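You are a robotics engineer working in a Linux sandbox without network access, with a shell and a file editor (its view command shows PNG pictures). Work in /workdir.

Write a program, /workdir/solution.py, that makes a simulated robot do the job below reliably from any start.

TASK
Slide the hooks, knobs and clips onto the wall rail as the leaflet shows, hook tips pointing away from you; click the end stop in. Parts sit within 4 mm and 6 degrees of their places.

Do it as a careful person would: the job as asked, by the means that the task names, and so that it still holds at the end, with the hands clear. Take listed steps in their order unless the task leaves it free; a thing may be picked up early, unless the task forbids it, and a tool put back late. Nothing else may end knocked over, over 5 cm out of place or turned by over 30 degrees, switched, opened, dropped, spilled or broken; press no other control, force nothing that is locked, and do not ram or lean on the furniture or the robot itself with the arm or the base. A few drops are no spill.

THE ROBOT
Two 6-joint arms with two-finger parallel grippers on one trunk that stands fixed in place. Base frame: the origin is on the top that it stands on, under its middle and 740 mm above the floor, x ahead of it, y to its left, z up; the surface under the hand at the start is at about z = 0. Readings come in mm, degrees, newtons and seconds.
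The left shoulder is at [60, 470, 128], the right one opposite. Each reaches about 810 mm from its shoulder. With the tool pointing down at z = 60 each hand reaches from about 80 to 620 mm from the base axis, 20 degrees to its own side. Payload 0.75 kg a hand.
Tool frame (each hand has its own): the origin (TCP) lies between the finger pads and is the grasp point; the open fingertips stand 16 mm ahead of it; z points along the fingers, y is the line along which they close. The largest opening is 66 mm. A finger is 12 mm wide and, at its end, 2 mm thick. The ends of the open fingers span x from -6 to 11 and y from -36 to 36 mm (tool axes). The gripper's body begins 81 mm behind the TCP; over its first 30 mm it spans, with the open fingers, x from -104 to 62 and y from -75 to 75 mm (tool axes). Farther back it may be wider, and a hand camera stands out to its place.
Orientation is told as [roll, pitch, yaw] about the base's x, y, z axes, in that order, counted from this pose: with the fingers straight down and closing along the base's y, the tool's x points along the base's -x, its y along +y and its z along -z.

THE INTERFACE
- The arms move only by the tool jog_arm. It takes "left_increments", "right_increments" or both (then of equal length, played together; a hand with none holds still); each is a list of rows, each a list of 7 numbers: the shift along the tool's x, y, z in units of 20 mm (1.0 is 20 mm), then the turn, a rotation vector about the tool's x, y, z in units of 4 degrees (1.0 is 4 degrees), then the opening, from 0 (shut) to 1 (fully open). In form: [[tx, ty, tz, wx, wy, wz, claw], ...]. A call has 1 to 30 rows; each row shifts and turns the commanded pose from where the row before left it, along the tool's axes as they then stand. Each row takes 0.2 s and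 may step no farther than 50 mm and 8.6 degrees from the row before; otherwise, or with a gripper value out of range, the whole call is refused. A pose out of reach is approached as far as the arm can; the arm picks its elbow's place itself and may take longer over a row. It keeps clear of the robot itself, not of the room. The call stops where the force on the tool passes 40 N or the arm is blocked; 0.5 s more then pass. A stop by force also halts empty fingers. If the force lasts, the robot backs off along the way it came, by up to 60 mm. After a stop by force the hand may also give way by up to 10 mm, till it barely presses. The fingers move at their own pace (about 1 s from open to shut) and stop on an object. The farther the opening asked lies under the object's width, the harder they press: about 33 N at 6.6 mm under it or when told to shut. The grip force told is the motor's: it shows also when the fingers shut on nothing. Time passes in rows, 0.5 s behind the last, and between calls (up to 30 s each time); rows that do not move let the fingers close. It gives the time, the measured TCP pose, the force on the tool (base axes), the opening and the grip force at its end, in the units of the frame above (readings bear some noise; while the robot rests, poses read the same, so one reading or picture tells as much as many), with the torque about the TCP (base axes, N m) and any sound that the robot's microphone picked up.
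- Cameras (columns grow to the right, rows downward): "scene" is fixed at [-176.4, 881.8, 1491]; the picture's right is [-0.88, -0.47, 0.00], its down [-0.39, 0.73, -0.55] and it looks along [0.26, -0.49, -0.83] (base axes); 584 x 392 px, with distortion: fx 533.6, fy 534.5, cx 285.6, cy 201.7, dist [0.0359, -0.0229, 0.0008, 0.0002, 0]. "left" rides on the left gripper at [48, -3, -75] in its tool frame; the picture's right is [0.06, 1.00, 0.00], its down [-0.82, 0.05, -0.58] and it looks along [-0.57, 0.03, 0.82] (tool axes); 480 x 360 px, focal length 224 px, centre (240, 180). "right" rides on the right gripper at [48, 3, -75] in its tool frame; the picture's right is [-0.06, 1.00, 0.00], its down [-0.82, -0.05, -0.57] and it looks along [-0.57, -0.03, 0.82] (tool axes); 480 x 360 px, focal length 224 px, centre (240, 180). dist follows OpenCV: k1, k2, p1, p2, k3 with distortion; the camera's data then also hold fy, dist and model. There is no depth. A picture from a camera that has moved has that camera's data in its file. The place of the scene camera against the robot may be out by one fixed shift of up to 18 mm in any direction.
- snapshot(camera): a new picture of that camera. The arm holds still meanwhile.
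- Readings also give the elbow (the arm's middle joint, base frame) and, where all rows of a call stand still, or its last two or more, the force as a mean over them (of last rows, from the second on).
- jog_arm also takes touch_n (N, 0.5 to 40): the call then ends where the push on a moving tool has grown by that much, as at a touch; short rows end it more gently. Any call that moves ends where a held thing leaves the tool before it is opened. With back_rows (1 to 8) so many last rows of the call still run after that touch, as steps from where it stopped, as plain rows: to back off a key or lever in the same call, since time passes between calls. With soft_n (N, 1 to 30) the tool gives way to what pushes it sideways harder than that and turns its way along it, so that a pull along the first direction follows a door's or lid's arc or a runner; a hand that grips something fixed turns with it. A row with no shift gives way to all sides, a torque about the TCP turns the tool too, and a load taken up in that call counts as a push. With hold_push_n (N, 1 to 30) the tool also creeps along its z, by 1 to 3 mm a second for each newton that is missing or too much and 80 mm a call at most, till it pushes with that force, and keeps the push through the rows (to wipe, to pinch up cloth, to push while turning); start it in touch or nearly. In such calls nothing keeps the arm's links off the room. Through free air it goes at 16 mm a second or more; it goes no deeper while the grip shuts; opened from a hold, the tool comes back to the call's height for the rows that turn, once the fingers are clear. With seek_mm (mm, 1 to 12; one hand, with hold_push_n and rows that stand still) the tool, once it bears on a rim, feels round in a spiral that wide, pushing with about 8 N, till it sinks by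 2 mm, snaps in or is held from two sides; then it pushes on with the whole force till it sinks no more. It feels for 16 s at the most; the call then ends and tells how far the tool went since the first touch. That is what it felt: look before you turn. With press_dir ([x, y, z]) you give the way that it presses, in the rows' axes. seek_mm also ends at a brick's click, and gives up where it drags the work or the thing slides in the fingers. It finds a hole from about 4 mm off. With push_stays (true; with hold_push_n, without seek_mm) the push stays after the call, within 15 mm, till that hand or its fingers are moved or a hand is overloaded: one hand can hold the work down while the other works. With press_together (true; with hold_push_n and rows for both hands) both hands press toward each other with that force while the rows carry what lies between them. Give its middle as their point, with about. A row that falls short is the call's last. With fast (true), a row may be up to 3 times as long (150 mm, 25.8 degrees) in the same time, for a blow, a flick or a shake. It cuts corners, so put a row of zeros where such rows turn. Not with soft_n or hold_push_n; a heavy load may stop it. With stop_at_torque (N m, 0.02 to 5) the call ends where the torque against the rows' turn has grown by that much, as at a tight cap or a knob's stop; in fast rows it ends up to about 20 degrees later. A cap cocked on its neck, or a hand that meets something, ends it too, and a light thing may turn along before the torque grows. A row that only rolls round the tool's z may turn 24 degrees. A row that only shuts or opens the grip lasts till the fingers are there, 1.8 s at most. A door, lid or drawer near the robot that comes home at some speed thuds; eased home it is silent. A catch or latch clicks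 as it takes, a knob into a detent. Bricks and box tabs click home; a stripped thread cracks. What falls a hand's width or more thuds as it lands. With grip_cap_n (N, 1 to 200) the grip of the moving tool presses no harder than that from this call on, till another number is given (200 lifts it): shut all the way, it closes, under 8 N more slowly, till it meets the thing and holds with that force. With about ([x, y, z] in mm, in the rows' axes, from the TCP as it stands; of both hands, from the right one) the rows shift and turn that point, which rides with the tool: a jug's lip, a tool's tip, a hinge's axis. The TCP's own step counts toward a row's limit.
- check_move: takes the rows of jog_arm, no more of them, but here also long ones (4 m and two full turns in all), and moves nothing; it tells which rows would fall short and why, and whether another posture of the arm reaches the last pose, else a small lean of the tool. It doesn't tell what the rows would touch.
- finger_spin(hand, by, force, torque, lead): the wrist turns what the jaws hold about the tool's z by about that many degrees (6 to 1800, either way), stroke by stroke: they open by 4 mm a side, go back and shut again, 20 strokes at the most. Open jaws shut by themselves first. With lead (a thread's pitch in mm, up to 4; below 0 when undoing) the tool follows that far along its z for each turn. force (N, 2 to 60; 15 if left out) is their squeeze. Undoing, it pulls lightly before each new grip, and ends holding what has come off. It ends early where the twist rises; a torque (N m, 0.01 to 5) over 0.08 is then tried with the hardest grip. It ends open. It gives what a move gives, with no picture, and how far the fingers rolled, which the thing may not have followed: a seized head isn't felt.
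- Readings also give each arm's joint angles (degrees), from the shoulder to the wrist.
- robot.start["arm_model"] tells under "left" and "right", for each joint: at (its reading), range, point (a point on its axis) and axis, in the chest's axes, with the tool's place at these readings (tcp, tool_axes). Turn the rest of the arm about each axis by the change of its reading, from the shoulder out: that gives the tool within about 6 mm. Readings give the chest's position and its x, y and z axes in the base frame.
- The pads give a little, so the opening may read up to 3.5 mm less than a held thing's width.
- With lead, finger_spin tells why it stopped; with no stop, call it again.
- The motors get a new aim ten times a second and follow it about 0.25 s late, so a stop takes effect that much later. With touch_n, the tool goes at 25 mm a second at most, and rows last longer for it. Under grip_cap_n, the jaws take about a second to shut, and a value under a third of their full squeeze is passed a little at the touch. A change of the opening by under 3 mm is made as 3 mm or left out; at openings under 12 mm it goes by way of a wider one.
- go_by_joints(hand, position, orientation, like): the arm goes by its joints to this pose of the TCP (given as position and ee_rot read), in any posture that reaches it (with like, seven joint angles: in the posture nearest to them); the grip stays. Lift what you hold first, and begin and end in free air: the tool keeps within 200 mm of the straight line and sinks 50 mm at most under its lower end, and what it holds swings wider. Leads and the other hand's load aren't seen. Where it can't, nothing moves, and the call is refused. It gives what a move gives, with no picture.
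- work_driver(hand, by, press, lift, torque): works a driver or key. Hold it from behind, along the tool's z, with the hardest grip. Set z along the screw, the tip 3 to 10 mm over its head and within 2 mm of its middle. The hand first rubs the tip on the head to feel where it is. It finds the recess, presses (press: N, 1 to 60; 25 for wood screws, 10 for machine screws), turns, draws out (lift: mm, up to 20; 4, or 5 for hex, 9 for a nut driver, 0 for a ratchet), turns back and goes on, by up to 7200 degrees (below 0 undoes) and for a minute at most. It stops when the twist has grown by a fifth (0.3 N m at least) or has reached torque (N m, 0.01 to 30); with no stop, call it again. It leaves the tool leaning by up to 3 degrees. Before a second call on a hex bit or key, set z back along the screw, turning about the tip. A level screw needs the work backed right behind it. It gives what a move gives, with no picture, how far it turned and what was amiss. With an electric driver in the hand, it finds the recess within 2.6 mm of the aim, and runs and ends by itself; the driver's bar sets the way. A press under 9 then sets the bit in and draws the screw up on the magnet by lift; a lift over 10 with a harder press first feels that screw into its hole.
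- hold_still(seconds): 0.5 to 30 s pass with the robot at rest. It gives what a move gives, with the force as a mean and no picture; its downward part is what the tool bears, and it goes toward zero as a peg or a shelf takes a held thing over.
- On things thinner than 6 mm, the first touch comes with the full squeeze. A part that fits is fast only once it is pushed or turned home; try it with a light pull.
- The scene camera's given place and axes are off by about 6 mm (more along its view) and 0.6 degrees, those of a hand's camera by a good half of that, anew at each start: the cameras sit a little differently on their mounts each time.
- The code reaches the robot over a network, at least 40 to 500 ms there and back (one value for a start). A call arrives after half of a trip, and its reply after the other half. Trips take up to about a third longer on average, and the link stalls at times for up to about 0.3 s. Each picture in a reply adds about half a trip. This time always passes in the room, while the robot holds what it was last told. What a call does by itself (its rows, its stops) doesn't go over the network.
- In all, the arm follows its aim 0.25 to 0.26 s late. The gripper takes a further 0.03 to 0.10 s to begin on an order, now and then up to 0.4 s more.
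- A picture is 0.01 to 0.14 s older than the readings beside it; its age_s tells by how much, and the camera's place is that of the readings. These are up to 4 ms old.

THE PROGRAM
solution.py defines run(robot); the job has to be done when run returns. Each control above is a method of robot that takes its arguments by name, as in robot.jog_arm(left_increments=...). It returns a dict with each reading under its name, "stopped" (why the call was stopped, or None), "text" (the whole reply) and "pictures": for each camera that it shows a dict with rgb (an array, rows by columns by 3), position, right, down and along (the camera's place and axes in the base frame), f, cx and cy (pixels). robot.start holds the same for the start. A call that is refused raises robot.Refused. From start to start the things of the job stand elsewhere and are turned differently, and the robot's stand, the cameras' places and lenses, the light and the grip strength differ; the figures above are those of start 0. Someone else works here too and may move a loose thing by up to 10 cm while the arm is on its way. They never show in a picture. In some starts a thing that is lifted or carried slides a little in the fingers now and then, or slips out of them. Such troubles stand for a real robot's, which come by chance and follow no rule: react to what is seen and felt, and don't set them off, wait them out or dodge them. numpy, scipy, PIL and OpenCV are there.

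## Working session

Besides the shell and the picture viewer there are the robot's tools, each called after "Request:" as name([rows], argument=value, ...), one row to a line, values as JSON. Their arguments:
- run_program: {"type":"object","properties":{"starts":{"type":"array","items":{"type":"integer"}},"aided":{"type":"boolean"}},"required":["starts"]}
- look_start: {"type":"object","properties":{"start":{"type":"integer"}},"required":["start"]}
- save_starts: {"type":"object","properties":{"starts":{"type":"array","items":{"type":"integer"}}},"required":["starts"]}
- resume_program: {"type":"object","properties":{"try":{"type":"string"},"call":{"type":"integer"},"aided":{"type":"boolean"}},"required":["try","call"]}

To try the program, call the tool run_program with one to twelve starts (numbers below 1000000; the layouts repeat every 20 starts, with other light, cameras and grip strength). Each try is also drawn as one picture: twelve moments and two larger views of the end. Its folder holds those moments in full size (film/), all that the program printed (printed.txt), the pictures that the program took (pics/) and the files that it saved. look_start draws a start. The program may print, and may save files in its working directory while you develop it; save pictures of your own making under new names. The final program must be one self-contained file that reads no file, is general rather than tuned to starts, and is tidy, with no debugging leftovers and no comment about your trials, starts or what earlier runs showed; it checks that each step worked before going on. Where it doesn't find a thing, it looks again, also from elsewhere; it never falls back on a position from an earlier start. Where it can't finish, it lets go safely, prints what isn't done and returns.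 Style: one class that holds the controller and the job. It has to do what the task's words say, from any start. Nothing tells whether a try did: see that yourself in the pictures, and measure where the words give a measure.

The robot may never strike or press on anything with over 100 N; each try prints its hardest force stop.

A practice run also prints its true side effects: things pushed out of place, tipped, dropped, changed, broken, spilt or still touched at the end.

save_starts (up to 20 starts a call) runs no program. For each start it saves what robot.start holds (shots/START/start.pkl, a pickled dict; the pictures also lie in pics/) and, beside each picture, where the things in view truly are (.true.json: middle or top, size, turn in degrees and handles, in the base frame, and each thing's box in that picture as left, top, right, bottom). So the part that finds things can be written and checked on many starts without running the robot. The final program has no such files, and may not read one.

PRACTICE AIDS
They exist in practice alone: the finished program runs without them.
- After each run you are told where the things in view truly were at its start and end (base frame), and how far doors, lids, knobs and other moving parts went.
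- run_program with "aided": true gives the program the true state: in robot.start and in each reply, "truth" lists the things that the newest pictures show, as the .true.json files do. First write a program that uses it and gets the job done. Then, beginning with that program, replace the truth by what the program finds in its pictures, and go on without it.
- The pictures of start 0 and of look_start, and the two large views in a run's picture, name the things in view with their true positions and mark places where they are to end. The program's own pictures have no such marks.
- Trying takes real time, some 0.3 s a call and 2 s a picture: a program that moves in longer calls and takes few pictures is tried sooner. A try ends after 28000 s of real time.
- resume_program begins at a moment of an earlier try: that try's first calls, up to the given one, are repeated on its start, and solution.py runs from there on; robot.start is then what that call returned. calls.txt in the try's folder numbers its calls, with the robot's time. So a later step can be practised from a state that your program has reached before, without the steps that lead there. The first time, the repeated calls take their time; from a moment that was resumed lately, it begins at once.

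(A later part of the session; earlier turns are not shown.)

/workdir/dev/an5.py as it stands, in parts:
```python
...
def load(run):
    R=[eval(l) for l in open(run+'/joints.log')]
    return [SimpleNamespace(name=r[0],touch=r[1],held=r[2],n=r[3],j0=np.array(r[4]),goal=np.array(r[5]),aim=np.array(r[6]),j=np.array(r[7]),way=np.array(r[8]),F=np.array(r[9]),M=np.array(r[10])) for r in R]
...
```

```bash
cd /workdir; sed -n 485,545p runs/016_start4/printed.txt | cut -c1-215; echo; sed -n 182,205p runs/016_start25/printed.txt | cut -c1-215
```

```text
[ 292  388.4]            held hook 0.87 rail-rel [-0.4 29.9  5.4 -0.1 -0.2 -0.3] tips in part [-0.1  2.7  7.7] op 29.2
[ 293  390.2]        nudge [ 0.3 35.   8.7] err [ 0.5 -0.1  2.9] [0.2 0.3 0.3] F [-2.1, -4.4, 1.3]
[ 294  392.1]     move right [ 0.3 47.   8.7] err [ 0.2 -0.6  2.8] [-0.2  0.2 -0.1] F [-3.4, -5.1, 1.2] lag [-0.1 -0.4 -0.5 -0.   0.6 -0.2]
[ 295  392.1]     LOOK 110 right 0.11s shift [-0.7  0.2 -0.1  0.1 -0.   0. ] jig 0.50 rail 0.92/127 [0.4 1.2 0.1] J [8.5 5.5 0.1] fing 0.00
[ 295  392.1]          held hook 0.86 rail-rel [ 0.  43.2  3.9 -0.3  0.1  0.1] tips in part [-0.1  2.6  7.8] op 29.2
[ 296  394.5]     move right [ 0.3 62.9  8.8] err [-0.6 -0.9  2.8] [-0.2  0.3 -0.1] F [-3.0, -4.3, 1.3] lag [-0.1 -0.4 -0.5 -0.   0.6 -0.1]
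[ 297  394.5]     LOOK 111 right 0.11s shift [-0.9 -0.1  0.1 -0.1 -0.   0.1] jig 0.62 rail 0.96/112 [0.2 1.1 0.1] J [8.4 5.3 0.1] fing 0.00
[ 297  394.5]          held hook 0.83 rail-rel [-0.4 59.2  3.8 -0.3  0.4  0.1] tips in part [-0.   2.6  7.9] op 29.2
[ 297  394.5]   SLIDE right 209.0
[ 298  397.8]        TRUE ('sliding hook', 377, 12, 53, -90, 0)
[ 298  397.8]     move right [  0.  109.7   8.9] err [ 0.3 -0.8  2.4] [-0.3  0.2  0. ] F [-4.3, -4.8, 1.1] lag [-0.1 -0.3 -0.5 -0.   0.5 -0.1]
[ 299  397.8]     LOOK 112 right 0.12s shift [ 0.5 -0.1 -0.5  0.1 -0.1 -0.1] jig 0.77 rail 0.90/80 [0.2 1.1 0.1] J [8.3 5.3 0.1] fing 0.00
[ 299  397.8]          held hook 0.78 rail-rel [  0.  104.2   4.    0.    0.    0. ] tips in part [0.4 3.  7.6] op 29.2
[ 299  397.8]     RELEASE right
[ 302  403.0]     move right [  0.1 107.5  76. ] err [-0.6 -2.4 -5.8] [-0.2  0.8 -0.1] F [-3.3, -5.3, -1.9] lag [-0.1 -0.4 -1.3  0.3  0.7  0.1]
[ 303  403.0]     LOOK 113 right 0.13s shift [ 0.7  0.4 -2.1 -0.   0.1 -0. ] jig 0.63 rail 0.92/75 [-0.3  1.1  0. ] J [8.3 5.6 0.1] fing 1.00 | hook 0.96/1.00 [ -0.3 104.6   0. ]
[ 303  403.0] ADVANCE hook
[ 303  403.0]   PICK left hook 
[ 303  403.0]     PARK right
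[ 304  407.1]       move right [ -36.  -278.2  199.1] err [-2.3  0.8  3.7] [ 0.6 -1.   0.2] F [2.5, 0.7, 1.8] lag [ 0.2  0.6 -0.8 -0.8  0.7  0.2]
[ 305  410.3]     move left [ -0.3 104.6  86. ] err [ 0.5  0.4 -0.6] [-0.1 -0.1  0.1] F [-3.9, 5.5, -1.9] lag [ 0.1 -0.7  0.3  0.3 -0.3  0.1]
[ 306  410.3]     LOOK 114 left 0.15s shift [ 1.3 -0.8 -0.8 -0.2 -0.1 -0.2] jig 0.65 rail 1.00/85 [-0.4  1.1  0. ] J [8.3 5.9 0.1] fing 0.99 | hook 0.85/1.00 [ -0.4 104.6   0. ]
[ 307  412.3]     move left [ -0.4 104.6  65. ] err [-0.   0.6 -4.4] [-0.  -0.4  0. ] F [3.9, -5.3, -0.6] lag [-0.  -1.   0.   0.5 -0.1  0.1]
[ 308  412.3]     LOOK 115 left 0.15s shift [ 0.1 -0.   0.2  0.  -0.   0. ] jig 0.65 rail 1.00/88 [-0.5  1.1 -0. ] J [8.2 6.  0.1] fing 1.00 | hook 0.99/1.00 [ -0.5 104.7  -0. ]
[ 309  414.6]     move left [ -0.5 104.7  30. ] err [-0.1 -0.9  2.6] [-0.   0.1 -0. ] F [1.0, -1.1, 1.2] lag [-0.  -1.   0.6  0.4 -0.5  0. ]
[ 310  414.6]     LOOK 116 left 0.14s shift [-0.5 -0.1  0.8 -0.  -0.1  0. ] jig 0.60 rail 0.96/93 [-0.6  1.1 -0. ] J [8.3 5.8 0.1] fing 1.00 | hook 0.70/1.00 [ -0.6 104.7  -0. ]
[ 311  416.6]     move left [ -0.6 104.7  15. ] err [0.5 0.9 0.7] [-0.1 -0.  -0.1] F [1.6, -1.8, 2.2] lag [ 0.1 -0.9  0.5  0.4 -0.6  0.1]
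[ 312  416.6]     LOOK 117 left 0.11s shift [-0.2  0.1  0.5 -0.  -0.   0. ] jig 0.59 rail 0.87/91 [-0.6  1.1 -0. ] J [8.3 5.8 0.1] fing 0.88 | hook 0.84/1.00 [ -0.6 104.7  -0. ]
[ 313  418.5]      nudge [ -0.6 104.7  10. ] err [ 0.4  0.4 -0.1] [-0.  -0.1  0.1] F [1.6, -0.4, 1.6]
[ 314  420.0]        TRUE ('sliding hook', 375, 12, 52, -90, 0)
[ 315  420.0]     LOOK 118 left 0.10s shift [ 0.1 -0.1 -0.3  0.1 -0.  -0.1] jig 0.62 rail 0.82/98 [-0.7  1.1 -0. ] J [8.2 5.9 0.1] fing 0.00
[ 315  420.0]          held hook 0.20 rail-rel [  0.  106.9   4.   -0.    0.    0. ] tips in part [-0.4 -3.4  1.7] op 29.4
[ 315  420.0]   SLIDE left 209.0
[ 316  423.2]        TRUE ('broom clip', 451, 335, 48, -90, 0)
[ 316  423.2]        TRUE ('sliding hook', 371, 63, 53, -90, 1)
[ 316  423.2]        TRUE ('sliding knob', 370, 161, 48, -90, 1)
[ 316  423.2]        TRUE ('sliding hook', 382, -230, 47, -90, 0)
[ 316  423.2]        TRUE ('broom clip', 371, 231, 53, -91, 1)
[ 316  423.2]        TRUE ('sliding hook', 373, 193, 53, -90, 1)
[ 316  423.2]        TRUE ('sliding hook', 453, 410, 47, -90, 0)
[ 316  423.2]        TRUE ('end stop', 470, -192, 30, -90, 0)
[ 316  423.2]        TRUE ('hook rail jig board', 370, 91, 17, -90, 0)
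[ 316  423.2]        TRUE ('wall rail', 370, 91, 31, -90, 1)
[ 316  423.2]     move left [ -1.  164.6   2.7] err [-4.  -9.2  3.7] [ 0.6  1.2 -0.2] F [4.3, -13.3, -0.7] lag [ 0.1 -0.8  0.4  0.4 -0.4  0.1]
[ 317  423.2]     LOOK 119 left 0.11s shift [ 2.2 -3.7  0.4  0.1  0.6 -0.1] jig 0.13 rail 0.71/89 [-0.9  1.1 -0. ] J [7.8 6.4 0.1] fing 0.00
[ 317  423.2]          held hook 0.70 rail-rel [  0. 152.   4.   0.   0.  -0.] tips in part [-0.5 -0.   2.1] op 29.4
[ 318  426.2]        TRUE ('broom clip', 446, 373, 48, -90, 0)
[ 318  426.2]        TRUE ('sliding hook', 365, 103, 54, -90, 2)
[ 318  426.2]        TRUE ('sliding knob', 364, 200, 49, -90, 1)
[ 318  426.2]        TRUE ('sliding hook', 374, -191, 47, -90, 0)
[ 318  426.2]        TRUE ('broom clip', 365, 270, 54, -91, 1)
[ 318  426.2]        TRUE ('sliding hook', 367, 232, 53, -91, 1)
[ 318  426.2]        TRUE ('sliding hook', 449, 448, 47, -91, 0)
[ 318  426.2]        TRUE ('end stop', 462, -154, 30, -90, 0)
[ 318  426.2]        TRUE ('hook rail jig board', 364, 130, 17, -90, 0)
[ 318  426.2]        TRUE ('wall rail', 364, 130, 32, -90, 1)
[ 318  426.2]     move left [ -1.2 202.1   3.1] err [ -6. -10.   4.] [0.4 1.4 0.2] F [1.2, -12.9, -0.6] lag [ 0.1 -0.8  0.3  0.4 -0.4  0.1]
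[ 319  426.2]     LOOK FAILED 120 0.0 69
Trying again: the rail isn't where it was
[ 319  426.2] LET_GO left
[ 319  426.2]   RELEASE left

[ 109  116.9]        TRUE ('wall rail', 375, 125, 34, -90, 2)
[ 109  116.9]     move left [ -0.3 311.6   3. ] err [ 0.3 -2.3  3.3] [ 0.5  0.9 -0.2] F [3.5, -5.2, -0.3] lag [ 0.  -1.   0.3  0.4 -0.3  0.1]
[ 110  116.9]     LOOK 42 left 0.11s shift [ 0.4  0.2 -0.1 -0.  -0.1  0.1] jig 0.53 rail 0.78/63 [0.4 0.  0.1] J [ -1.4 -11.   -0.2] fing 0.00
[ 110  116.9]          held clip 0.47 rail-rel [  0.  311.3   4.    0.    0.   -0. ] tips in part [ 0.1 -2.4  2.4] op 29.3
[ 110  116.9]     RELEASE left
[ 112  119.2]          TRUE ('broom clip', 443, 371, 48, -89, 0)
[ 112  119.2]          TRUE ('sliding hook', 288, -121, 47, -89, 0)
[ 112  119.2]          TRUE ('sliding knob', 297, 444, 43, -89, 0)
[ 112  119.2]          TRUE ('sliding hook', 384, -195, 47, -89, 0)
[ 112  119.2]          TRUE ('broom clip', 366, 265, 53, -89, 0)
[ 112  119.2]          TRUE ('sliding hook', 383, -120, 47, -89, 0)
[ 112  119.2]          TRUE ('sliding knob', 287, -196, 43, -89, 0)
[ 112  119.2]          TRUE ('sliding hook', 444, 446, 47, -89, 0)
[ 112  119.2]          TRUE ('end stop', 472, -155, 30, -89, 0)
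[ 112  119.2]          TRUE ('wall rail', 367, 125, 31, -89, 0)
[ 112  119.2]          TRUE ('hook rail jig board', 367, 125, 17, -89, 0)
[ 113  120.8]     move left [  2.8 310.3  76. ] err [-1.3 -0.4  3. ] [ 0.2  0.4 -0.1] F [-0.4, 0.6, -1.3] lag [ 0.  -0.4  0.1  0.1 -0.3  0. ]
[ 114  120.8]     LOOK 43 left 0.15s shift [ 1.1 -9.9 -0.9  0.1  0.3  0.8] jig 0.59 rail 0.67/67 [0.5 0.  0.1] J [ -2.4 -10.9   0. ] fing 0.92 | clip 0.87/1.00 [  0.2 309.9   0.1]
[ 114  120.8] ADVANCE clip
[ 114  120.8] ADVANCE hook
[ 114  120.8]   PICK right hook 
[ 115  123.6]     move right [ 10.  -73.   81.9] err [-0.1 -1.3  2.2] [0.2 0.1 0.2] F [-3.5, -2.0, -1.3] lag [-0.2 -0.5 -0.1  1.  -0.3 -0.6]
[ 116  123.6]     LOOK 44 right 0.12s shift [-1.2 -4.3  1.1  0.2  0.1  0.5] jig 0.52 rail 0.77/106 [-0.3  0.2 -0.1] J [ -2.9 -10.7   0. ] fing 0.99 | hook 0.94/1.00 [  9.6 -75.2   0. ]
[ 117  125.0]     move right [  9.6 -72.7  60.9] err [ 0.   0.5 -1.2] [-0.2 -0.1  0.2] F [1.6, 0.1, 1.8] lag [-0.1 -0.7 -0.1  0.8 -0.1 -0.6]
```

```bash
cd /workdir; sed -n 440,548p runs/016_start5/printed.txt | cut -c1-215
```

```text
[ 256  265.2]   PICK left knob 
[ 256  265.2]     PARK right
[ 257  268.7]       move right [ -30.9 -325.9  198.7] err [-0.8 -2.  -0.1] [ 0.1 -0.7  0.1] F [2.9, 2.1, 1.4] lag [ 0.8  0.4 -0.9 -0.8  0.5  0.6]
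[ 258  271.6]     move left [ 0.6 60.4 86. ] err [ 0.5  2.7 -0.6] [ 0.1 -0.2  0. ] F [-3.3, 5.5, -0.9] lag [-0.   0.  -1.3  0.5  0.3 -0.1]
[ 259  271.6]     LOOK 103 left 0.14s shift [ 1.9  1.3  0.1  0.2 -0.1  0.1] jig 0.70 rail 1.00/120 [0.7 0.6 0.1] J [ 1.7 -6.8 -0.1] fing 1.00 | knob 0.62/1.00 [ 0.6 59.8  0.1]
[ 260  273.1]     move left [ 0.6 59.8 65. ] err [ 1.2 -1.9 -1. ] [-0.1 -0.1  0.1] F [1.5, -0.7, 1.8] lag [-0.  -0.9  0.2  0.5 -0.4  0. ]
[ 261  273.1]     LOOK 104 left 0.15s shift [ 0.2  0.2  1.4 -0.1 -0.1  0. ] jig 0.54 rail 1.00/127 [0.4 0.6 0.1] J [ 1.6 -6.4 -0.1] fing 1.00 | knob 0.81/1.00 [ 0.3 59.8  0.1]
[ 262  274.7]     move left [ 0.3 59.8 30. ] err [ 0.2  1.8 -3.7] [-0.1 -0.5 -0.4] F [4.5, -5.1, -0.3] lag [ 0.  -1.1 -0.1  0.7 -0.4 -0.3]
[ 263  274.7]     LOOK 105 left 0.11s shift [-0.1  0.6  1.5 -0.1 -0.1  0.1] jig 0.67 rail 1.00/135 [0.3 0.6 0.1] J [ 1.8 -6.4 -0.1] fing 0.96 | knob 0.93/1.00 [ 0.2 59.6  0.1]
[ 264  275.9]     move left [ 0.2 59.6 15. ] err [-1.2 -1.   0.1] [0.1 0.3 0.3] F [1.4, -1.0, 1.6] lag [-0.1 -0.8 -0.6  0.6  0.2 -0.2]
[ 265  275.9]     LOOK 106 left 0.13s shift [-0.3  0.3  0.4  0.1 -0.   0. ] jig 0.69 rail 1.00/136 [0.2 0.5 0.1] J [ 1.9 -6.6 -0. ] fing 0.89 | knob 0.95/1.00 [ 0.2 59.4  0.1]
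[ 266  277.0]      nudge [ 0.2 59.4 10. ] err [ 0.6 -0.7  2.2] [0.1 0.4 0.3] F [-3.4, 4.8, -0.2]
[ 267  277.9]      nudge [ 0.2 59.4 10. ] err [-0.6  1.  -2.6] [-0.3 -0.1  0.3] F [0.3, -1.5, 0.1]
[ 268  278.7]      nudge [ 0.2 59.4 10. ] err [-0.1  0.8 -2.9] [-0.1 -0.   0.3] F [-0.3, 0.1, -1.9]
[ 269  279.6]      nudge [ 0.2 59.4 10. ] err [ 1.6 -1.1  1.1] [0.2 0.5 0.3] F [-0.2, 0.3, -2.1]
[ 271  280.8]     LOOK 107 left 0.11s shift [ 0.2  0.5  0.1 -0.   0.   0. ] jig 0.66 rail 0.97/137 [0.4 0.5 0.1] J [ 2.  -6.6 -0. ] fing 0.00
[ 271  280.8]          held knob 0.43 rail-rel [-0.  58.3  4.   0.  -0.  -0. ] tips in part [ 0.6 -1.5  8.6] op 29.2
[ 271  280.8]   SLIDE left 241.0
[ 272  283.6]        TRUE ('sliding knob', 376, 75, 48, -90, 0)
[ 272  283.6]     move left [  0.8 117.3   9.6] err [-0.4 -1.2  2.2] [0.  0.4 0. ] F [2.8, -3.7, -0.6] lag [-0.  -0.8 -0.5  0.4  0.3  0. ]
[ 273  283.6]     LOOK 108 left 0.11s shift [ 0.7 -0.3 -0.1  0.1 -0.2 -0.2] jig 0.70 rail 0.97/103 [0.4 0.5 0.1] J [ 2.  -6.4 -0. ] fing 0.00
[ 273  283.6]          held knob 0.64 rail-rel [ -0.  117.6   4.   -0.    0.    0. ] tips in part [ 0.5 -2.6  7.8] op 29.2
[ 274  286.1]        TRUE ('sliding knob', 376, 131, 48, -90, 0)
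[ 274  286.1]     move left [  0.5 175.5   8.9] err [ 0.3 -4.1  3.2] [-0.   0.1  0.1] F [2.8, -4.4, 0.8] lag [-0.  -0.8 -0.5  0.4  0.3 -0. ]
[ 275  286.1]     LOOK 109 left 0.12s shift [-0.5  0.2 -0.  -0.   0.  -0. ] jig 0.69 rail 0.91/77 [0.6 0.5 0.2] J [ 2.  -6.3 -0. ] fing 0.00
[ 275  286.1]          held knob 0.80 rail-rel [  0.  173.4   4.    0.    0.    0. ] tips in part [ 0.5 -2.   8. ] op 29.2
[ 276  288.7]        TRUE ('sliding knob', 376, 189, 48, -90, 1)
[ 276  288.7]     move left [  0.4 231.5   9.1] err [ 0.9 -2.2  3.1] [-0.1  0.2 -0.1] F [3.1, -3.4, 0.1] lag [-0.  -0.7 -0.5  0.4  0.2 -0. ]
[ 277  288.7]     LOOK 110 left 0.14s shift [ 0.1  0.7 -0.2 -0.1  0.1 -0.1] jig 0.73 rail 1.00/59 [0.6 0.5 0.2] J [ 2.  -6.1 -0. ] fing 0.00 | hook 0.90/0.79 [ -0.1 272.4   0.2]
[ 277  288.7]          held knob 0.52 rail-rel [  0.  230.6   4.    0.   -0.    0. ] tips in part [ 0.5 -2.   8.4] op 29.2
[ 278  290.7]        TRUE ('sliding knob', 375, 198, 49, -90, 1)
[ 278  290.7]     move left [  0.5 242.    9.4] err [-0.5 -4.3  3.5] [0.  0.3 0.4] F [3.7, -6.0, -0.2] lag [-0.  -0.7 -0.5  0.4  0.2 -0. ]
[ 279  290.7]     LOOK 111 left 0.15s shift [-0.3  0.4  0.4 -0.1 -0.1  0. ] jig 0.85 rail 0.94/63 [0.4 0.5 0.1] J [ 2.1 -6.1 -0. ] fing 0.00 | hook 0.90/0.74 [ -0.3 272.7   0.1]
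[ 279  290.7]          held knob 0.65 rail-rel [ -0.  239.2   4.    0.    0.    0. ] tips in part [-0.2 -1.7  8.5] op 29.2
[ 280  292.3]     move left [ -0.4 244.4   9.5] err [-0.1 -6.   3.9] [0.3 0.6 0.3] F [5.7, -7.6, -0.2] lag [-0.  -0.7 -0.5  0.4  0.2 -0. ]
[ 281  292.3]     LOOK 112 left 0.14s shift [ 0.3  0.2  0.9 -0.1 -0.3 -0.1] jig 0.80 rail 0.90/62 [0.  0.5 0.1] J [ 2.1 -6.1 -0. ] fing 0.00 | hook 0.92/0.77 [ -0.5 272.8   0.1]
[ 281  292.3]          held knob 0.57 rail-rel [  0.  239.2   4.    0.   -0.    0. ] tips in part [-0.3 -1.6  8.5] op 29.2
[ 282  294.0]        TRUE ('sliding knob', 374, 198, 50, -90, 3)
[ 282  294.0]        TRUE ('sliding hook', 377, 230, 54, -90, 1)
[ 282  294.0]        TRUE ('wall rail', 375, 127, 34, -90, 1)
[ 282  294.0]     move left [ -0.8 246.9   9.5] err [-0.  -8.7  4.1] [0.5 0.9 0. ] F [6.1, -11.0, -2.9] lag [-0.  -0.7 -0.5  0.4  0.2 -0. ]
[ 283  294.0]     LOOK 113 left 0.13s shift [ 0.3  0.1  1.1 -0.3 -0.5 -0.1] jig 0.69 rail 0.88/64 [-0.3  0.5  0.1] J [ 2.1 -5.9 -0. ] fing 0.00 | hook 0.85/0.75 [ -0.6 272.8   0.1]
[ 283  294.0]          held knob 0.50 rail-rel [ -0.  239.2   4.   -0.   -0.    0. ] tips in part [-0.4 -1.7  8.5] op 29.2
[ 283  294.0]     RELEASE left
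[ 286  298.1]     move left [ -1.8 238.   76. ] err [ 0.6 -1.3  3.6] [ 0.2  0.1 -0.3] F [-0.6, 1.2, -2.0] lag [-0.1 -0.6  0.1  0.4 -0.2 -0.5]
[ 287  298.1]     LOOK 114 left 0.17s shift [-0.3  0.8 -2.9  0.9  0.9  0. ] jig 0.80 rail 1.00/49 [0.  0.5 0.1] J [ 2.2 -6.  -0. ] fing 1.00 | hook 0.77/0.85 [ -0.3 273.2   0.1] | knob 1.00/1.00 [ -0.2 240.7   0.1]
[ 287  298.1] ADVANCE knob
[ 287  298.1] ADVANCE hook
[ 287  298.1]   PICK right hook 
[ 287  298.1]     PARK left
[ 288  300.8]       move left [-32.2 413.1 199.8] err [ 0.1 -4.   5. ] [0.7 0.7 0.1] F [-0.2, 0.4, -2.6] lag [-0.5 -0.3  0.3 -0.  -0.  -0.5]
[ 289  303.2]     move right [-85.9 -73.1  81.8] err [-0.3  0.   2.6] [ 0.2 -0.2 -0.4] F [-2.3, -2.6, -0.2] lag [ 0.1  0.3 -0.5 -0.1  0.2  0.2]
[ 290  303.2]     LOOK 115 right 0.09s shift [-1.4  0.5 -0.1  0.1 -0.1 -0.2] jig 0.57 rail 0.66/62 [0.6 0.5 0.2] J [ 2.2 -5.8 -0. ] fing 0.95 | hook 0.96/1.00 [-85.7 -75.5  -0.2]
[ 291  304.7]     move right [-85.7 -73.   60.8] err [-1.3  0.4 -0.6] [-0.1  0.   0.1] F [0.6, 1.0, 1.2] lag [-0.1  0.2 -0.5 -0.2  0.2  0.1]
[ 292  304.7]     LOOK 116 right 0.10s shift [-0.4  0.1  1.  -0.  -0.   0.1] jig 0.59 rail 0.71/85 [1.1 0.5 0.3] J [ 2.3 -5.9 -0.1] fing 1.00 | hook 0.94/1.00 [-85.7 -75.8  -0.2]
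[ 293  306.4]     move right [-85.7 -73.3  25.7] err [ 0.9 -0.6 -1. ] [-0.1 -0.1  0.2] F [0.4, 1.1, 1.7] lag [ 0.2  0.1 -0.6 -0.4  0.4  0.3]
[ 294  306.4]     LOOK 117 right 0.11s shift [-0.4  0.2  0.6 -0.1 -0.   0.1] jig 0.69 rail 0.77/47 [1.3 0.5 0.3] J [ 2.4 -5.9 -0. ] fing 1.00 | hook 0.98/1.00 [-85.7 -76.1  -0.2]
[ 295  307.7]     move right [-85.7 -73.6  10.7] err [-0.3 -0.5 -0.7] [ 0.2  0.3 -0.6] F [0.4, 0.0, 2.0] lag [-0.   0.1 -0.7  0.1  0.5  0.4]
[ 296  307.7]     LOOK 118 right 0.11s shift [-0.1 -0.4  0.1 -0.  -0.   0. ] jig 0.71 rail 0.68/47 [1.3 0.5 0.3] J [ 2.4 -5.9 -0.1] fing 0.95 | hook 0.99/1.00 [-85.7 -76.2  -0.1]
[ 297  308.9]      nudge [-85.7 -73.8   5.7] err [ 0.7 -0.1 -0.8] [ 0.3  0.4 -0.5] F [0.8, 0.7, 1.1]
[ 299  310.1]     LOOK 119 right 0.10s shift [-0.4 -0.  -0.1  0.  -0.1 -0. ] jig 0.75 rail 0.32/19 [1.3 0.5 0.3] J [ 2.4 -5.9 -0.1] fing 0.00
[ 299  310.1]          held hook 0.87 rail-rel [-87.3 -76.1  -0.3   0.3   0.2  -0.2] tips in part [0.1 2.8 3.9] op 29.2
[ 299  310.1]   THREAD right
[ 299  310.1]     CARRY right 
[ 300  311.5]          TRUE ('sliding hook', 293, -116, 71, -90, 0)
[ 300  311.5]       move right [-85.5 -73.3  23.9] err [-0.8  1.1  3.2] [ 0.  -0.3  0.2] F [0.0, -0.8, -2.3] lag [-0.   0.3 -0.5 -0.   0.3  0.1]
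[ 301  311.5]       LOOK 120 right 0.10s shift [-0.3 -0.2  0.3  0.   0.  -0. ] jig 0.78 rail 0.39/18 [1.3 0.5 0.3] J [ 2.3 -5.9 -0.1] fing 0.00
[ 301  311.5]            held hook 0.85 rail-rel [-87.9 -74.6  23.    0.4  -0.1  -0.4] tips in part [0.  2.7 3.9] op 29.2
[ 302  314.1]          TRUE ('sliding hook', 379, -12, 67, -90, 0)
[ 302  314.1]       move right [ 1.2 33.2 23.9] err [-0.4 -1.1 -1.2] [-0.  -0.   0.1] F [-3.0, -4.1, -0.2] lag [ 0.1  0.2 -1.2 -0.2  0.7  0.2]
[ 303  314.1]       LOOK 121 right 0.13s shift [-0.7 -0.8  0.5  0.1  0.   0.1] jig 0.48 rail 0.79/84 [0.8 1.  0.2] J [ 2.2 -6.1 -0.1] fing 0.00
[ 303  314.1]            held hook 0.88 rail-rel [ 0.9 29.2 18.5  0.  -0.1 -0.1] tips in part [0.  2.7 3.9] op 29.2
[ 303  314.1]     LAND right 31.0 
[ 304  315.2]          TRUE ('sliding hook', 381, -9, 64, -90, 0)
[ 304  315.2]       move right [ 0.7 34.7 18.9] err [1.5 1.2 0.5] [-0.  -0.1  0.2] F [-2.4, -4.2, -0.7] lag [ 0.2 -0.1 -0.5 -0.3  0.4  0.1]
[ 305  315.2]       LOOK 122 right 0.12s shift [-0.4 -0.3  0.2  0.   0.   0. ] jig 0.48 rail 0.78/94 [0.6 1.  0.1] J [ 2.2 -6.1 -0.1] fing 0.00
[ 305  315.2]            held hook 0.86 rail-rel [ 2.  32.5 15.4  0.   0.  -0.2] tips in part [0.  2.8 3.9] op 29.2
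[ 306  316.4]          TRUE ('sliding hook', 379, -7, 60, -90, 0)
[ 306  316.4]        nudge [ 0.6 34.8 10.9] err [0.6 3.1 4.5] [ 0.2 -0.2  0.1] F [1.6, 1.1, 13.9]
[ 307  316.4]       LOOK 123 right 0.13s shift [-0.1  0.2  0.  -0.1 -0.   0. ] jig 0.50 rail 0.79/99 [0.6 1.  0.2] J [ 2.1 -6.2 -0.1] fing 0.00
[ 307  316.4]            held hook 0.85 rail-rel [ 0.4 34.2 11.5  0.4 -0.1 -0.1] tips in part [0.  2.8 3.8] op 29.2
[ 308  316.4]       LOOK 124 right 0.12s shift [ 0.   0.   0.1  0.1 -0.1  0. ] jig 0.50 rail 0.77/98 [0.6 1.  0.2] J [ 2.1 -6.2 -0.1] fing 0.00
[ 308  316.4]            held hook 0.84 rail-rel [ 0.4 34.1 11.4  0.5 -0.2 -0.2] tips in part [0.  2.8 3.8] op 29.2
[ 309  316.4]       LOOK 125 right 0.12s shift [-0.  0.  0. -0. -0.  0.] jig 0.53 rail 0.82/98 [0.6 1.  0.2] J [ 2.1 -6.2 -0.1] fing 0.00
[ 309  316.4]            held hook 0.84 rail-rel [ 0.4 34.1 11.4  0.5 -0.1 -0.2] tips in part [0.  2.8 3.8] op 29.2
Trying again: the hook can't be lined up with the rail
[ 309  316.4] LET_GO left
[ 309  316.4] LET_GO right
[ 310  318.3]      TRUE ('sliding hook', 376, -5, 69, -90, 1)
[ 310  318.3]   move right [ 0.9 38.  23.8] err [-3.   1.5  0.4] [ 0.2  0.2 -0.4] F [-1.5, -1.2, -1.9] lag [-0.2  0.  -0.6  0.   0.5 -0.1]
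[ 311  319.9]      TRUE ('sliding hook', 462, -12, 66, -90, 0)
[ 311  319.9]   move right [85.  32.8 23.8] err [-0.6  0.2 -1.4] [-0.2  0.1  0.3] F [-4.7, -5.4, -1.7] lag [-0.  -0.2 -0.3 -0.2  0.2 -0.2]
[ 311  319.9]   SET_DOWN right 
[ 312  320.9]        TRUE ('sliding hook', 462, -13, 48, -90, 1)
[ 312  320.9]      nudge [85.  32.8 12.8] err [-1.4 -1.  -8.3] [-0.6  0.6  0.6] F [6.1, 6.3, -0.6]
[ 313  321.7]        TRUE ('sliding hook', 465, -11, 58, -90, 1)
[ 313  321.7]      nudge [85.  32.8 12.8] err [2.  1.5 1.5] [ 0.2 -0.7  0.5] F [-1.0, -1.3, -1.9]
[ 314  322.6]        TRUE ('sliding hook', 462, -14, 50, -90, 1)
[ 314  322.6]      nudge [85.  32.8  6.8] err [-0.7 -1.9 -1.2] [-0.6  0.2  0.6] F [1.2, 1.4, 0.9]
[ 315  323.4]      nudge [85.  32.8  0.8] err [0.4 0.2 2.9] [-0.1 -0.2  0.5] F [1.4, 1.5, 2.6]
[ 315  323.4]     RELEASE right
[ 316  324.2]          TRUE ('sliding hook', 464, -12, 53, -90, 0)
[ 317  325.5]          TRUE ('sliding hook', 466, -12, 47, -91, 0)
While letting go: a place is out of the right arm's reach
[ 317  325.5] LET_GO right
While letting go: a place is out of the right arm's reach
[ 317  325.5] LET_GO right
While letting go: a place is out of the right arm's reach
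[ 317  325.5] ADVANCE hook
```

```bash
cd /workdir; sed -n 490,560p runs/016_start7/printed.txt | cut -c1-215
```

```text
[ 299  295.0]     LOOK 111 left 0.13s shift [ 0.5 -0.4  1.7 -0.5 -0.2 -0. ] jig 0.53 rail 0.54/61 [-0.3  1.5  0.1] J [-1.6 -4.8 -0. ] fing 0.00 | hook 0.79/0.76 [ -0.6 274.    0.1]
[ 299  295.0]          held knob 0.62 rail-rel [ -0.  238.4   4.    0.    0.    0. ] tips in part [-0.2  0.1  7.9] op 29.1
[ 300  296.7]        TRUE ('broom clip', 454, 322, 48, -90, 0)
[ 300  296.7]        TRUE ('sliding hook', 292, -168, 47, -90, 0)
[ 300  296.7]        TRUE ('sliding knob', 372, 149, 56, -90, 5)
[ 300  296.7]        TRUE ('sliding hook', 387, -243, 47, -90, 0)
[ 300  296.7]        TRUE ('broom clip', 372, 219, 56, -90, 4)
[ 300  296.7]        TRUE ('sliding hook', 374, 181, 58, -90, 5)
[ 300  296.7]        TRUE ('sliding knob', 289, -243, 43, -90, 0)
[ 300  296.7]        TRUE ('sliding hook', 456, 397, 47, -90, 0)
[ 300  296.7]        TRUE ('end stop', 474, -205, 30, -90, 0)
[ 300  296.7]        TRUE ('wall rail', 373, 78, 42, -90, 4)
[ 300  296.7]        TRUE ('hook rail jig board', 374, 77, 17, -90, 0)
[ 300  296.7]     move left [ -0.8 249.5   9. ] err [-1.2 -7.7  6.5] [1.  1.2 0.1] F [5.6, -12.1, -2.0] lag [-0.2 -1.1  0.6  0.7 -0.5 -0.1]
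[ 301  296.7]     LOOK 112 left 0.14s shift [ 0.8 -1.5 -2.6  0.4  0.9 -0.4] jig 0.60 rail 0.52/65 [-0.8  1.4  0. ] J [-1.9 -4.5 -0. ] fing 0.00 | hook 0.03/0.60 [ -1.  272.5   0. ]
[ 301  296.7]          held knob 0.61 rail-rel [  0.  240.6   4.   -0.    0.    0. ] tips in part [ 0.6 -1.  14.2] op 29.1
[ 301  296.7]     RELEASE left
[ 303  299.0]          TRUE ('sliding knob', 380, 147, 51, -90, 13)
[ 303  299.0]          TRUE ('broom clip', 381, 217, 56, -90, 13)
[ 303  299.0]          TRUE ('sliding hook', 383, 179, 55, -90, 13)
[ 303  299.0]          TRUE ('wall rail', 375, 77, 34, -90, 13)
[ 304  300.4]     move left [ -0.7 241.   76. ] err [-1.1  1.   2.2] [ 0.2  0.3 -0.1] F [0.1, 0.1, -1.9] lag [-0.2 -0.4 -0.1  0.7 -0.1 -0.2]
[ 305  300.4]     LOOK 113 left 0.17s shift [ 0.5  2.2 -1.   0.6  0.   0.7] jig 0.64 rail 0.74/47 [-1.4  1.4  0.1] J [-1.9 -4.2 -0. ] fing 1.00 | hook 0.18/0.87 [ -1.7 273.6   0.1] | knob 0.48/1.00 [ -1.6 241.2   0.
[ 305  300.4] ADVANCE knob
[ 305  300.4] ADVANCE hook
[ 305  300.4]   PICK right hook 
[ 305  300.4]     PARK left
[ 306  303.2]       move left [-33.7 464.1 200.1] err [-1.3 -3.4  5.7] [1.  0.7 0.1] F [-0.1, 0.5, -2.3] lag [-0.7 -0.   0.6  0.4 -0.3 -0.6]
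[ 307  305.2]     move right [-85.6 -73.   81.9] err [ 1.2 -3.4  1. ] [-0.2 -0.2 -0.1] F [-1.7, -2.7, -1.3] lag [ 0.7  0.3 -0.7 -0.4  0.1  1.1]
[ 308  305.2]     LOOK 114 right 0.10s shift [ 0.2 -0.6  1.7 -0.1  0.  -0.1] jig 0.51 rail 0.78/65 [-0.5  1.4  0.2] J [-2.  -3.9 -0.1] fing 1.00 | hook 0.96/1.00 [-85.8 -75.3  -0.1]
[ 309  306.5]     move right [-85.8 -72.8  60.9] err [0.7 3.9 3.3] [ 0.2 -0.   0. ] F [0.7, 0.2, 0.8] lag [ 0.3  0.   0.2 -0.2 -0.5  0.4]
[ 310  307.4]      nudge [-85.8 -72.8  60.9] err [-0.7  0.3 -1.4] [0.  0.4 0.3] F [0.1, 0.3, 0.8]
[ 311  307.4]     LOOK 115 right 0.10s shift [-0.3  0.1  0.2 -0.   0.1 -0. ] jig 0.45 rail 0.73/73 [0.1 1.4 0.2] J [-2.  -3.9 -0.1] fing 1.00 | hook 0.91/1.00 [-85.8 -75.2  -0.1]
[ 312  308.9]     move right [-85.8 -72.7  25.8] err [0.2 0.1 0.2] [0.  0.  0.3] F [1.2, 0.2, 1.0] lag [ 0.1  0.  -0.1 -0.1 -0.   0. ]
[ 313  308.9]     LOOK 116 right 0.10s shift [ 0.2 -0.1 -0.3 -0.   0.1 -0. ] jig 0.41 rail 0.76/63 [0.7 1.5 0.2] J [-2.  -3.8 -0.1] fing 1.00 | hook 0.97/1.00 [-85.8 -74.8   0. ]
[ 314  310.2]     move right [-85.8 -72.3  10.7] err [-1.8  0.1  0.4] [ 0.  -0.  -0.2] F [0.0, 0.7, 1.8] lag [-0.1  0.3 -0.3  0.   0.1 -0.1]
[ 315  311.0]      nudge [-85.8 -72.3  10.7] err [ 0.7  1.9 -0. ] [-0.1 -0.2 -0.2] F [-2.1, -1.8, 0.0]
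[ 316  311.0]     LOOK 117 right 0.11s shift [-0.1 -0.3 -0.3 -0.1 -0.  -0. ] jig 0.52 rail 0.89/45 [1.1 1.5 0.2] J [-2.  -3.8 -0.1] fing 0.96 | hook 0.98/1.00 [-85.8 -74.5   0.1]
[ 317  312.1]      nudge [-85.8 -72.    5.5] err [ 0.7  0.1 -0.1] [-0.2 -0.1  0.2] F [0.2, 0.8, 1.0]
[ 319  313.3]     LOOK 118 right 0.10s shift [-0.1 -0.1  0.2  0.  -0.1 -0. ] jig 0.57 rail 0.75/20 [1.2 1.5 0.2] J [-2.  -3.9 -0.1] fing 0.00
[ 319  313.3]          held hook 0.88 rail-rel [-86.9 -75.2  -1.2  -0.3   0.2   0.1] tips in part [0.1 1.1 4.7] op 29.4
[ 319  313.3]   THREAD right
[ 319  313.3]     CARRY right 
[ 320  314.7]          TRUE ('sliding hook', 293, -170, 70, -90, 1)
[ 320  314.7]       move right [-85.4 -72.9  24.7] err [ 0.5 -1.6  0.8] [ 0.3  0.1 -0. ] F [-0.5, -0.3, -0.8] lag [ 0.   0.2 -0.1  0.1  0.   0.1]
[ 321  314.7]       LOOK 119 right 0.09s shift [-0.2 -0.3 -0.1 -0.  -0.   0. ] jig 0.46 rail 0.59/34 [1.3 1.5 0.2] J [-2.1 -3.9 -0.1] fing 0.00
[ 321  314.7]            held hook 0.85 rail-rel [-86.1 -76.5  20.7  -0.2  -0.4  -0. ] tips in part [0.  0.9 4.9] op 29.4
[ 322  317.2]          TRUE ('sliding hook', 378, -62, 70, -90, 0)
[ 322  317.2]       move right [ 1.1 32.4 24.9] err [-0.9  0.7  0.9] [-0.2 -0.   0.3] F [-2.3, -3.2, -0.1] lag [-0.   0.  -0.  -0.2 -0.2 -0.1]
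[ 323  317.2]       LOOK FAILED 120 0.27710843373493976 83
Trying again: the rail isn't where it was
[ 323  317.2] LET_GO left
[ 323  317.2] LET_GO right
[ 324  318.3]   move right [ 1.2 33.2 24.8] err [-0.4  0.7  0.4] [ 0.2  0.1 -0.1] F [0.8, 1.2, 1.2] lag [-0.2  0.   0.   0.1 -0.2 -0.4]
[ 325  320.0]      TRUE ('sliding hook', 460, -64, 68, -90, 1)
[ 325  320.0]   move right [85.  31.  24.8] err [-1.9 -0.6 -1.5] [-0.5 -0.   0.2] F [-5.0, -3.0, -0.6] lag [-0.   0.1 -0.5 -0.3 -0.1 -0.1]
[ 325  320.0]   SET_DOWN right 
[ 326  320.8]        TRUE ('sliding hook', 463, -63, 59, -90, 1)
[ 326  320.8]      nudge [85.  31.  13.8] err [0.7 0.5 0.7] [-0.1 -0.4  0. ] F [0.8, 0.8, 1.6]
[ 327  321.6]        TRUE ('sliding hook', 462, -63, 50, -90, 1)
[ 327  321.6]      nudge [85.  31.   7.8] err [-0.1 -0.2 -2.7] [-0.6  0.1  0.4] F [-1.3, -0.5, -1.0]
[ 328  322.4]      nudge [85.  31.   7.8] err [ 0.6 -0.1 -3.5] [-0.5 -0.   0.3] F [2.9, 1.8, -0.5]
[ 329  323.2]      nudge [85.  31.   7.8] err [-0.4  0.2 -0.6] [-0.4 -0.1  0.3] F [4.6, 4.7, 0.3]
[ 330  324.1]        TRUE ('sliding hook', 462, -63, 48, -91, 1)
[ 330  324.1]      nudge [85.  31.   1.8] err [0.1 0.8 1.5] [ 0.1 -0.4  0.4] F [4.4, 5.3, -0.4]
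[ 330  324.1]     RELEASE right
[ 333  327.8]     move right [85.3 31.8 76. ] err [-0.1 -0.9  1.5] [ 0.2 -0.2  0.2] F [-0.7, -0.4, -1.8] lag [ 0.1 -0.3 -0.5 -0.4  0.1  0.1]
[ 334  327.8]   LOOK 121 right 0.15s shift [-1.7 -2.1  0.   0.3 -0.  -0.6] jig 0.34 rail 0.57/109 [-0.1  2.1  0.1] J [-2.5 -3.7 -0.1] fing 0.89 | hook 0.89/1.00 [88.2 31.2 -0.8]
[ 334  327.8] FIND_JIG
[ 334  327.8]   PARK left
[ 335  328.9]     move left [-33.9 463.6 200.1] err [ 1.5  1.7 -2.4] [-0.8 -0.2  0. ] F [1.1, -0.3, 1.0] lag [-0.2 -0.7  0.8  0.3 -0.6 -0.1]
```

```bash
cd /workdir; python - <<'E'
import numpy as np,glob
np.set_printoptions(precision=2,suppress=True,linewidth=200)
for d in sorted(glob.glob('runs/016_start*')):
    L=[eval(l) for l in open(d+'/joints.log')]
    last={}; out=[]
    for r in L:
        n=r[0]
        if n in last:
            p=last[n]; dj=np.array(r[4])-np.array(p[7])
            out.append((abs(dj[:3]).max(),p[1],p[3],p[2],r[2],dj,np.array(p[5])-np.array(p[4]),np.array(p[7])-np.array(p[5])))
        last[n]=r
    m=np.array([o[0] for o in out if not o[1]])
    print(d,len(m),np.percentile(m,[50,75,90,95,99]))
    for o in sorted([o for o in out if not o[1]],key=lambda o:-o[0])[:5]: print('   rows',o[2],'held',o[3],o[4],'creep',o[5][:3],'move',o[6][:3],'err',o[7][:3])
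E
ls /workdir /workdir/dev; python - <<'E'
import cv2
im=cv2.imread('/workdir/start0/pics/000_scene.png'); print(im.shape)
E
```

```text
runs/016_start1 270 [0.09 0.17 0.24 0.3  0.44]
   rows 11 held 0 0 creep [ 0.02  0.36 -0.63] move [ 35.97  52.83 -52.41] err [ 0.07 -0.28  0.81]
   rows 1 held 0 1 creep [-0.07 -0.15  0.57] move [0.   0.09 0.69] err [-0.03  0.22 -0.39]
   rows 11 held 0 0 creep [ 0.01  0.29 -0.46] move [ 35.78  55.27 -56.68] err [ 0.01 -0.09  0.51]
   rows 2 held 0 0 creep [-0.01 -0.08  0.43] move [-0.16  0.11  3.45] err [-0.02  0.9  -1.39]
   rows 9 held 0 0 creep [ 0.06  0.24 -0.42] move [ 30.11  36.35 -35.85] err [-0.04  0.08  0.19]
runs/016_start2 274 [0.09 0.21 0.36 0.43 0.56]
   rows 12 held 0 0 creep [ 0.06  0.55 -0.95] move [ 35.06  59.88 -68.34] err [ 0.09 -0.45  0.39]
   rows 2 held 0 0 creep [ 0.05 -0.33  0.7 ] move [ 0.06 -1.32  6.09] err [0.12 0.28 0.43]
   rows 2 held 0 0 creep [ 0.04 -0.12  0.62] move [-0.01 -0.3   4.25] err [ 0.08  0.33 -0.6 ]
   rows 9 held 0 0 creep [ 0.11  0.31 -0.54] move [ 30.35  36.29 -35.73] err [-0.08 -0.68  1.45]
   rows 1 held 0 0 creep [-0.01 -0.34  0.53] move [-0.05 -0.28  0.  ] err [ 0.05  0.24 -0.24]
runs/016_start25 247 [0.09 0.19 0.31 0.49 0.72]
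   rows 1 held 0 1 creep [0.06 0.17 0.87] move [0.   0.09 1.07] err [-0.01  0.17 -0.41]
   rows 1 held 0 1 creep [ 0.12  0.42 -0.75] move [ 0.    0.62 -0.25] err [-0.03 -0.   -0.21]
   rows 11 held 0 0 creep [ 0.07  0.39 -0.72] move [ 36.96  55.58 -57.53] err [-0.03  0.03  0.35]
   rows 12 held 0 0 creep [ 0.01  0.39 -0.72] move [ 35.1   54.93 -57.67] err [-0.06  0.05  0.01]
   rows 11 held 0 0 creep [ 0.02  0.37 -0.7 ] move [ 36.61  54.49 -55.56] err [0.06 0.05 0.37]
runs/016_start4 220 [0.1  0.25 0.39 0.53 0.74]
   rows 11 held 0 0 creep [ 0.01  0.41 -0.82] move [ 36.21  57.87 -61.64] err [-0.07  0.24 -0.33]
   rows 11 held 0 0 creep [ 0.03  0.48 -0.81] move [ 36.2   57.52 -61.43] err [ 0.02 -0.64  1.45]
   rows 6 held 0 0 creep [ 0.01  0.36 -0.76] move [ 16.17  23.86 -37.09] err [ 0.03  0.47 -0.87]
   rows 1 held 0 1 creep [0.23 0.09 0.67] move [0.1  0.26 0.52] err [-0.04  0.05 -0.07]
   rows 11 held 0 0 creep [ 0.02  0.38 -0.67] move [ 35.74  54.95 -56.42] err [-0.06  0.08 -0.02]
runs/016_start5 130 [0.1  0.18 0.31 0.33 0.55]
   rows 11 held 0 0 creep [ 0.06  0.44 -0.73] move [ 33.9   50.02 -53.41] err [ 0.11 -0.49  1.77]
   rows 1 held 0 1 creep [ 0.1  -0.11  0.57] move [0.   0.   0.66] err [-0.07  0.1  -0.41]
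   rows 12 held 0 0 creep [ 0.09  0.31 -0.53] move [ 45.38  42.65 -33.12] err [ 0.33 -0.35  0.22]
   rows 11 held 0 0 creep [ 0.1   0.24 -0.46] move [ 36.09  56.21 -59.33] err [ 0.17 -0.25  0.58]
   rows 9 held 0 0 creep [ 0.06  0.22 -0.4 ] move [ 30.33  36.6  -35.97] err [-0.08  0.01  0.62]
runs/016_start7 317 [0.09 0.21 0.37 0.44 0.69]
   rows 11 held 0 0 creep [ 0.06  0.51 -0.85] move [ 35.9   57.36 -60.26] err [ 0.04 -0.06  0.8 ]
   rows 1 held 0 1 creep [-0.06  0.75 -0.04] move [0.05 0.   0.52] err [-0.05  0.04 -0.59]
   rows 9 held 0 0 creep [ 0.15  0.39 -0.72] move [ 30.17  36.26 -35.49] err [-0.45  0.46 -0.5 ]
   rows 6 held 0 0 creep [ 0.08  0.35 -0.69] move [ 16.24  23.98 -37.04] err [ 0.39  0.3  -0.62]
   rows 11 held 0 0 creep [ 0.05  0.38 -0.68] move [ 35.81  55.14 -57.06] err [ 0.25  0.8  -1.24]
/workdir:
dev
m0.png
m1.png
pics
runs
shots
solution.py
start0
z.png
z1.png

/workdir/dev:
__pycache__
an1.py
an2.py
an3.py
an4.py
an5.py
an6.py
b1.pk
bundle1.py
colstat.py
dbg.py
ed.py
ekf1.py
ex.py
finger.pk
fitfinger.py
fitparts.py
geo.py
job.py
job_v1.py
kin.py
masks.py
mk.sh
shapes.py
show.py
sum.sh
t1.py
t2.py
vis.py
zoom.py
(392, 584, 3)
```

```bash
cd /workdir; ls pics | head -20; ls runs; python - <<'E'
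import cv2,numpy as np
im=cv2.imread('/workdir/runs/016_start2/film/11_837s.png') if False else None
import glob
f=sorted(glob.glob('/workdir/runs/016_start2/film/*'))[0]
im=cv2.imread(f); print(f,im.shape)
im=cv2.imread('/workdir/start0/pics/000_scene.png')
c=im[70:260,90:270]
cv2.imwrite('/workdir/z.png',cv2.resize(c,None,fx=5,fy=5,interpolation=cv2.INTER_CUBIC))
E
```

```text
002_start0
003_start0
004_start0
005_start0
005_start3
007_start0
008_start0
009_start0
009_start2
009_start7
010_start0
011_start0
012_start0
013_start0
014_start0
015_start0
016_start1
016_start2
016_start25
016_start4
016_start5
016_start7
/workdir/runs/016_start2/film/00_0s.png (400, 640, 3)
```

```bash
cd /workdir; ls runs/002_start0/pics runs/003_start0/pics | head -60; python - <<'E'
import cv2,numpy as np,pickle
# rectify the leaflet from the mean of several scene pictures
s=pickle.load(open('/workdir/shots/0/start.pkl','rb'))
im=s['pictures']['scene']['rgb'][:,:,::-1]
cv2.imwrite('/workdir/z.png',cv2.resize(im[80:270,110:280],None,fx=5,fy=5,interpolation=cv2.INTER_CUBIC))
E
```

```text
runs/002_start0/pics:
000_left.json
000_left.png
000_right.json
000_right.png
000_scene.json
000_scene.png
004_right.json
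004_right.png
008_right.json
008_right.png
024_right.json
024_right.png

runs/003_start0/pics:
000_left.json
000_left.png
000_right.json
000_right.png
000_scene.json
000_scene.png
003_right.json
003_right.png
005_right.json
005_right.png
008_right.json
008_right.png
010_right.json
010_right.png
016_right.json
016_right.png
019_right.json
019_right.png
022_right.json
022_right.png
026_right.json
026_right.png
029_right.json
029_right.png
034_right.json
034_right.png
039_right.json
039_right.png
044_right.json
044_right.png
049_right.json
049_right.png
054_right.json
054_right.png
059_right.json
059_right.png
064_left.json
064_left.png
066_left.json
066_left.png
070_left.json
070_left.png
075_left.json
075_left.png
080_left.json
```

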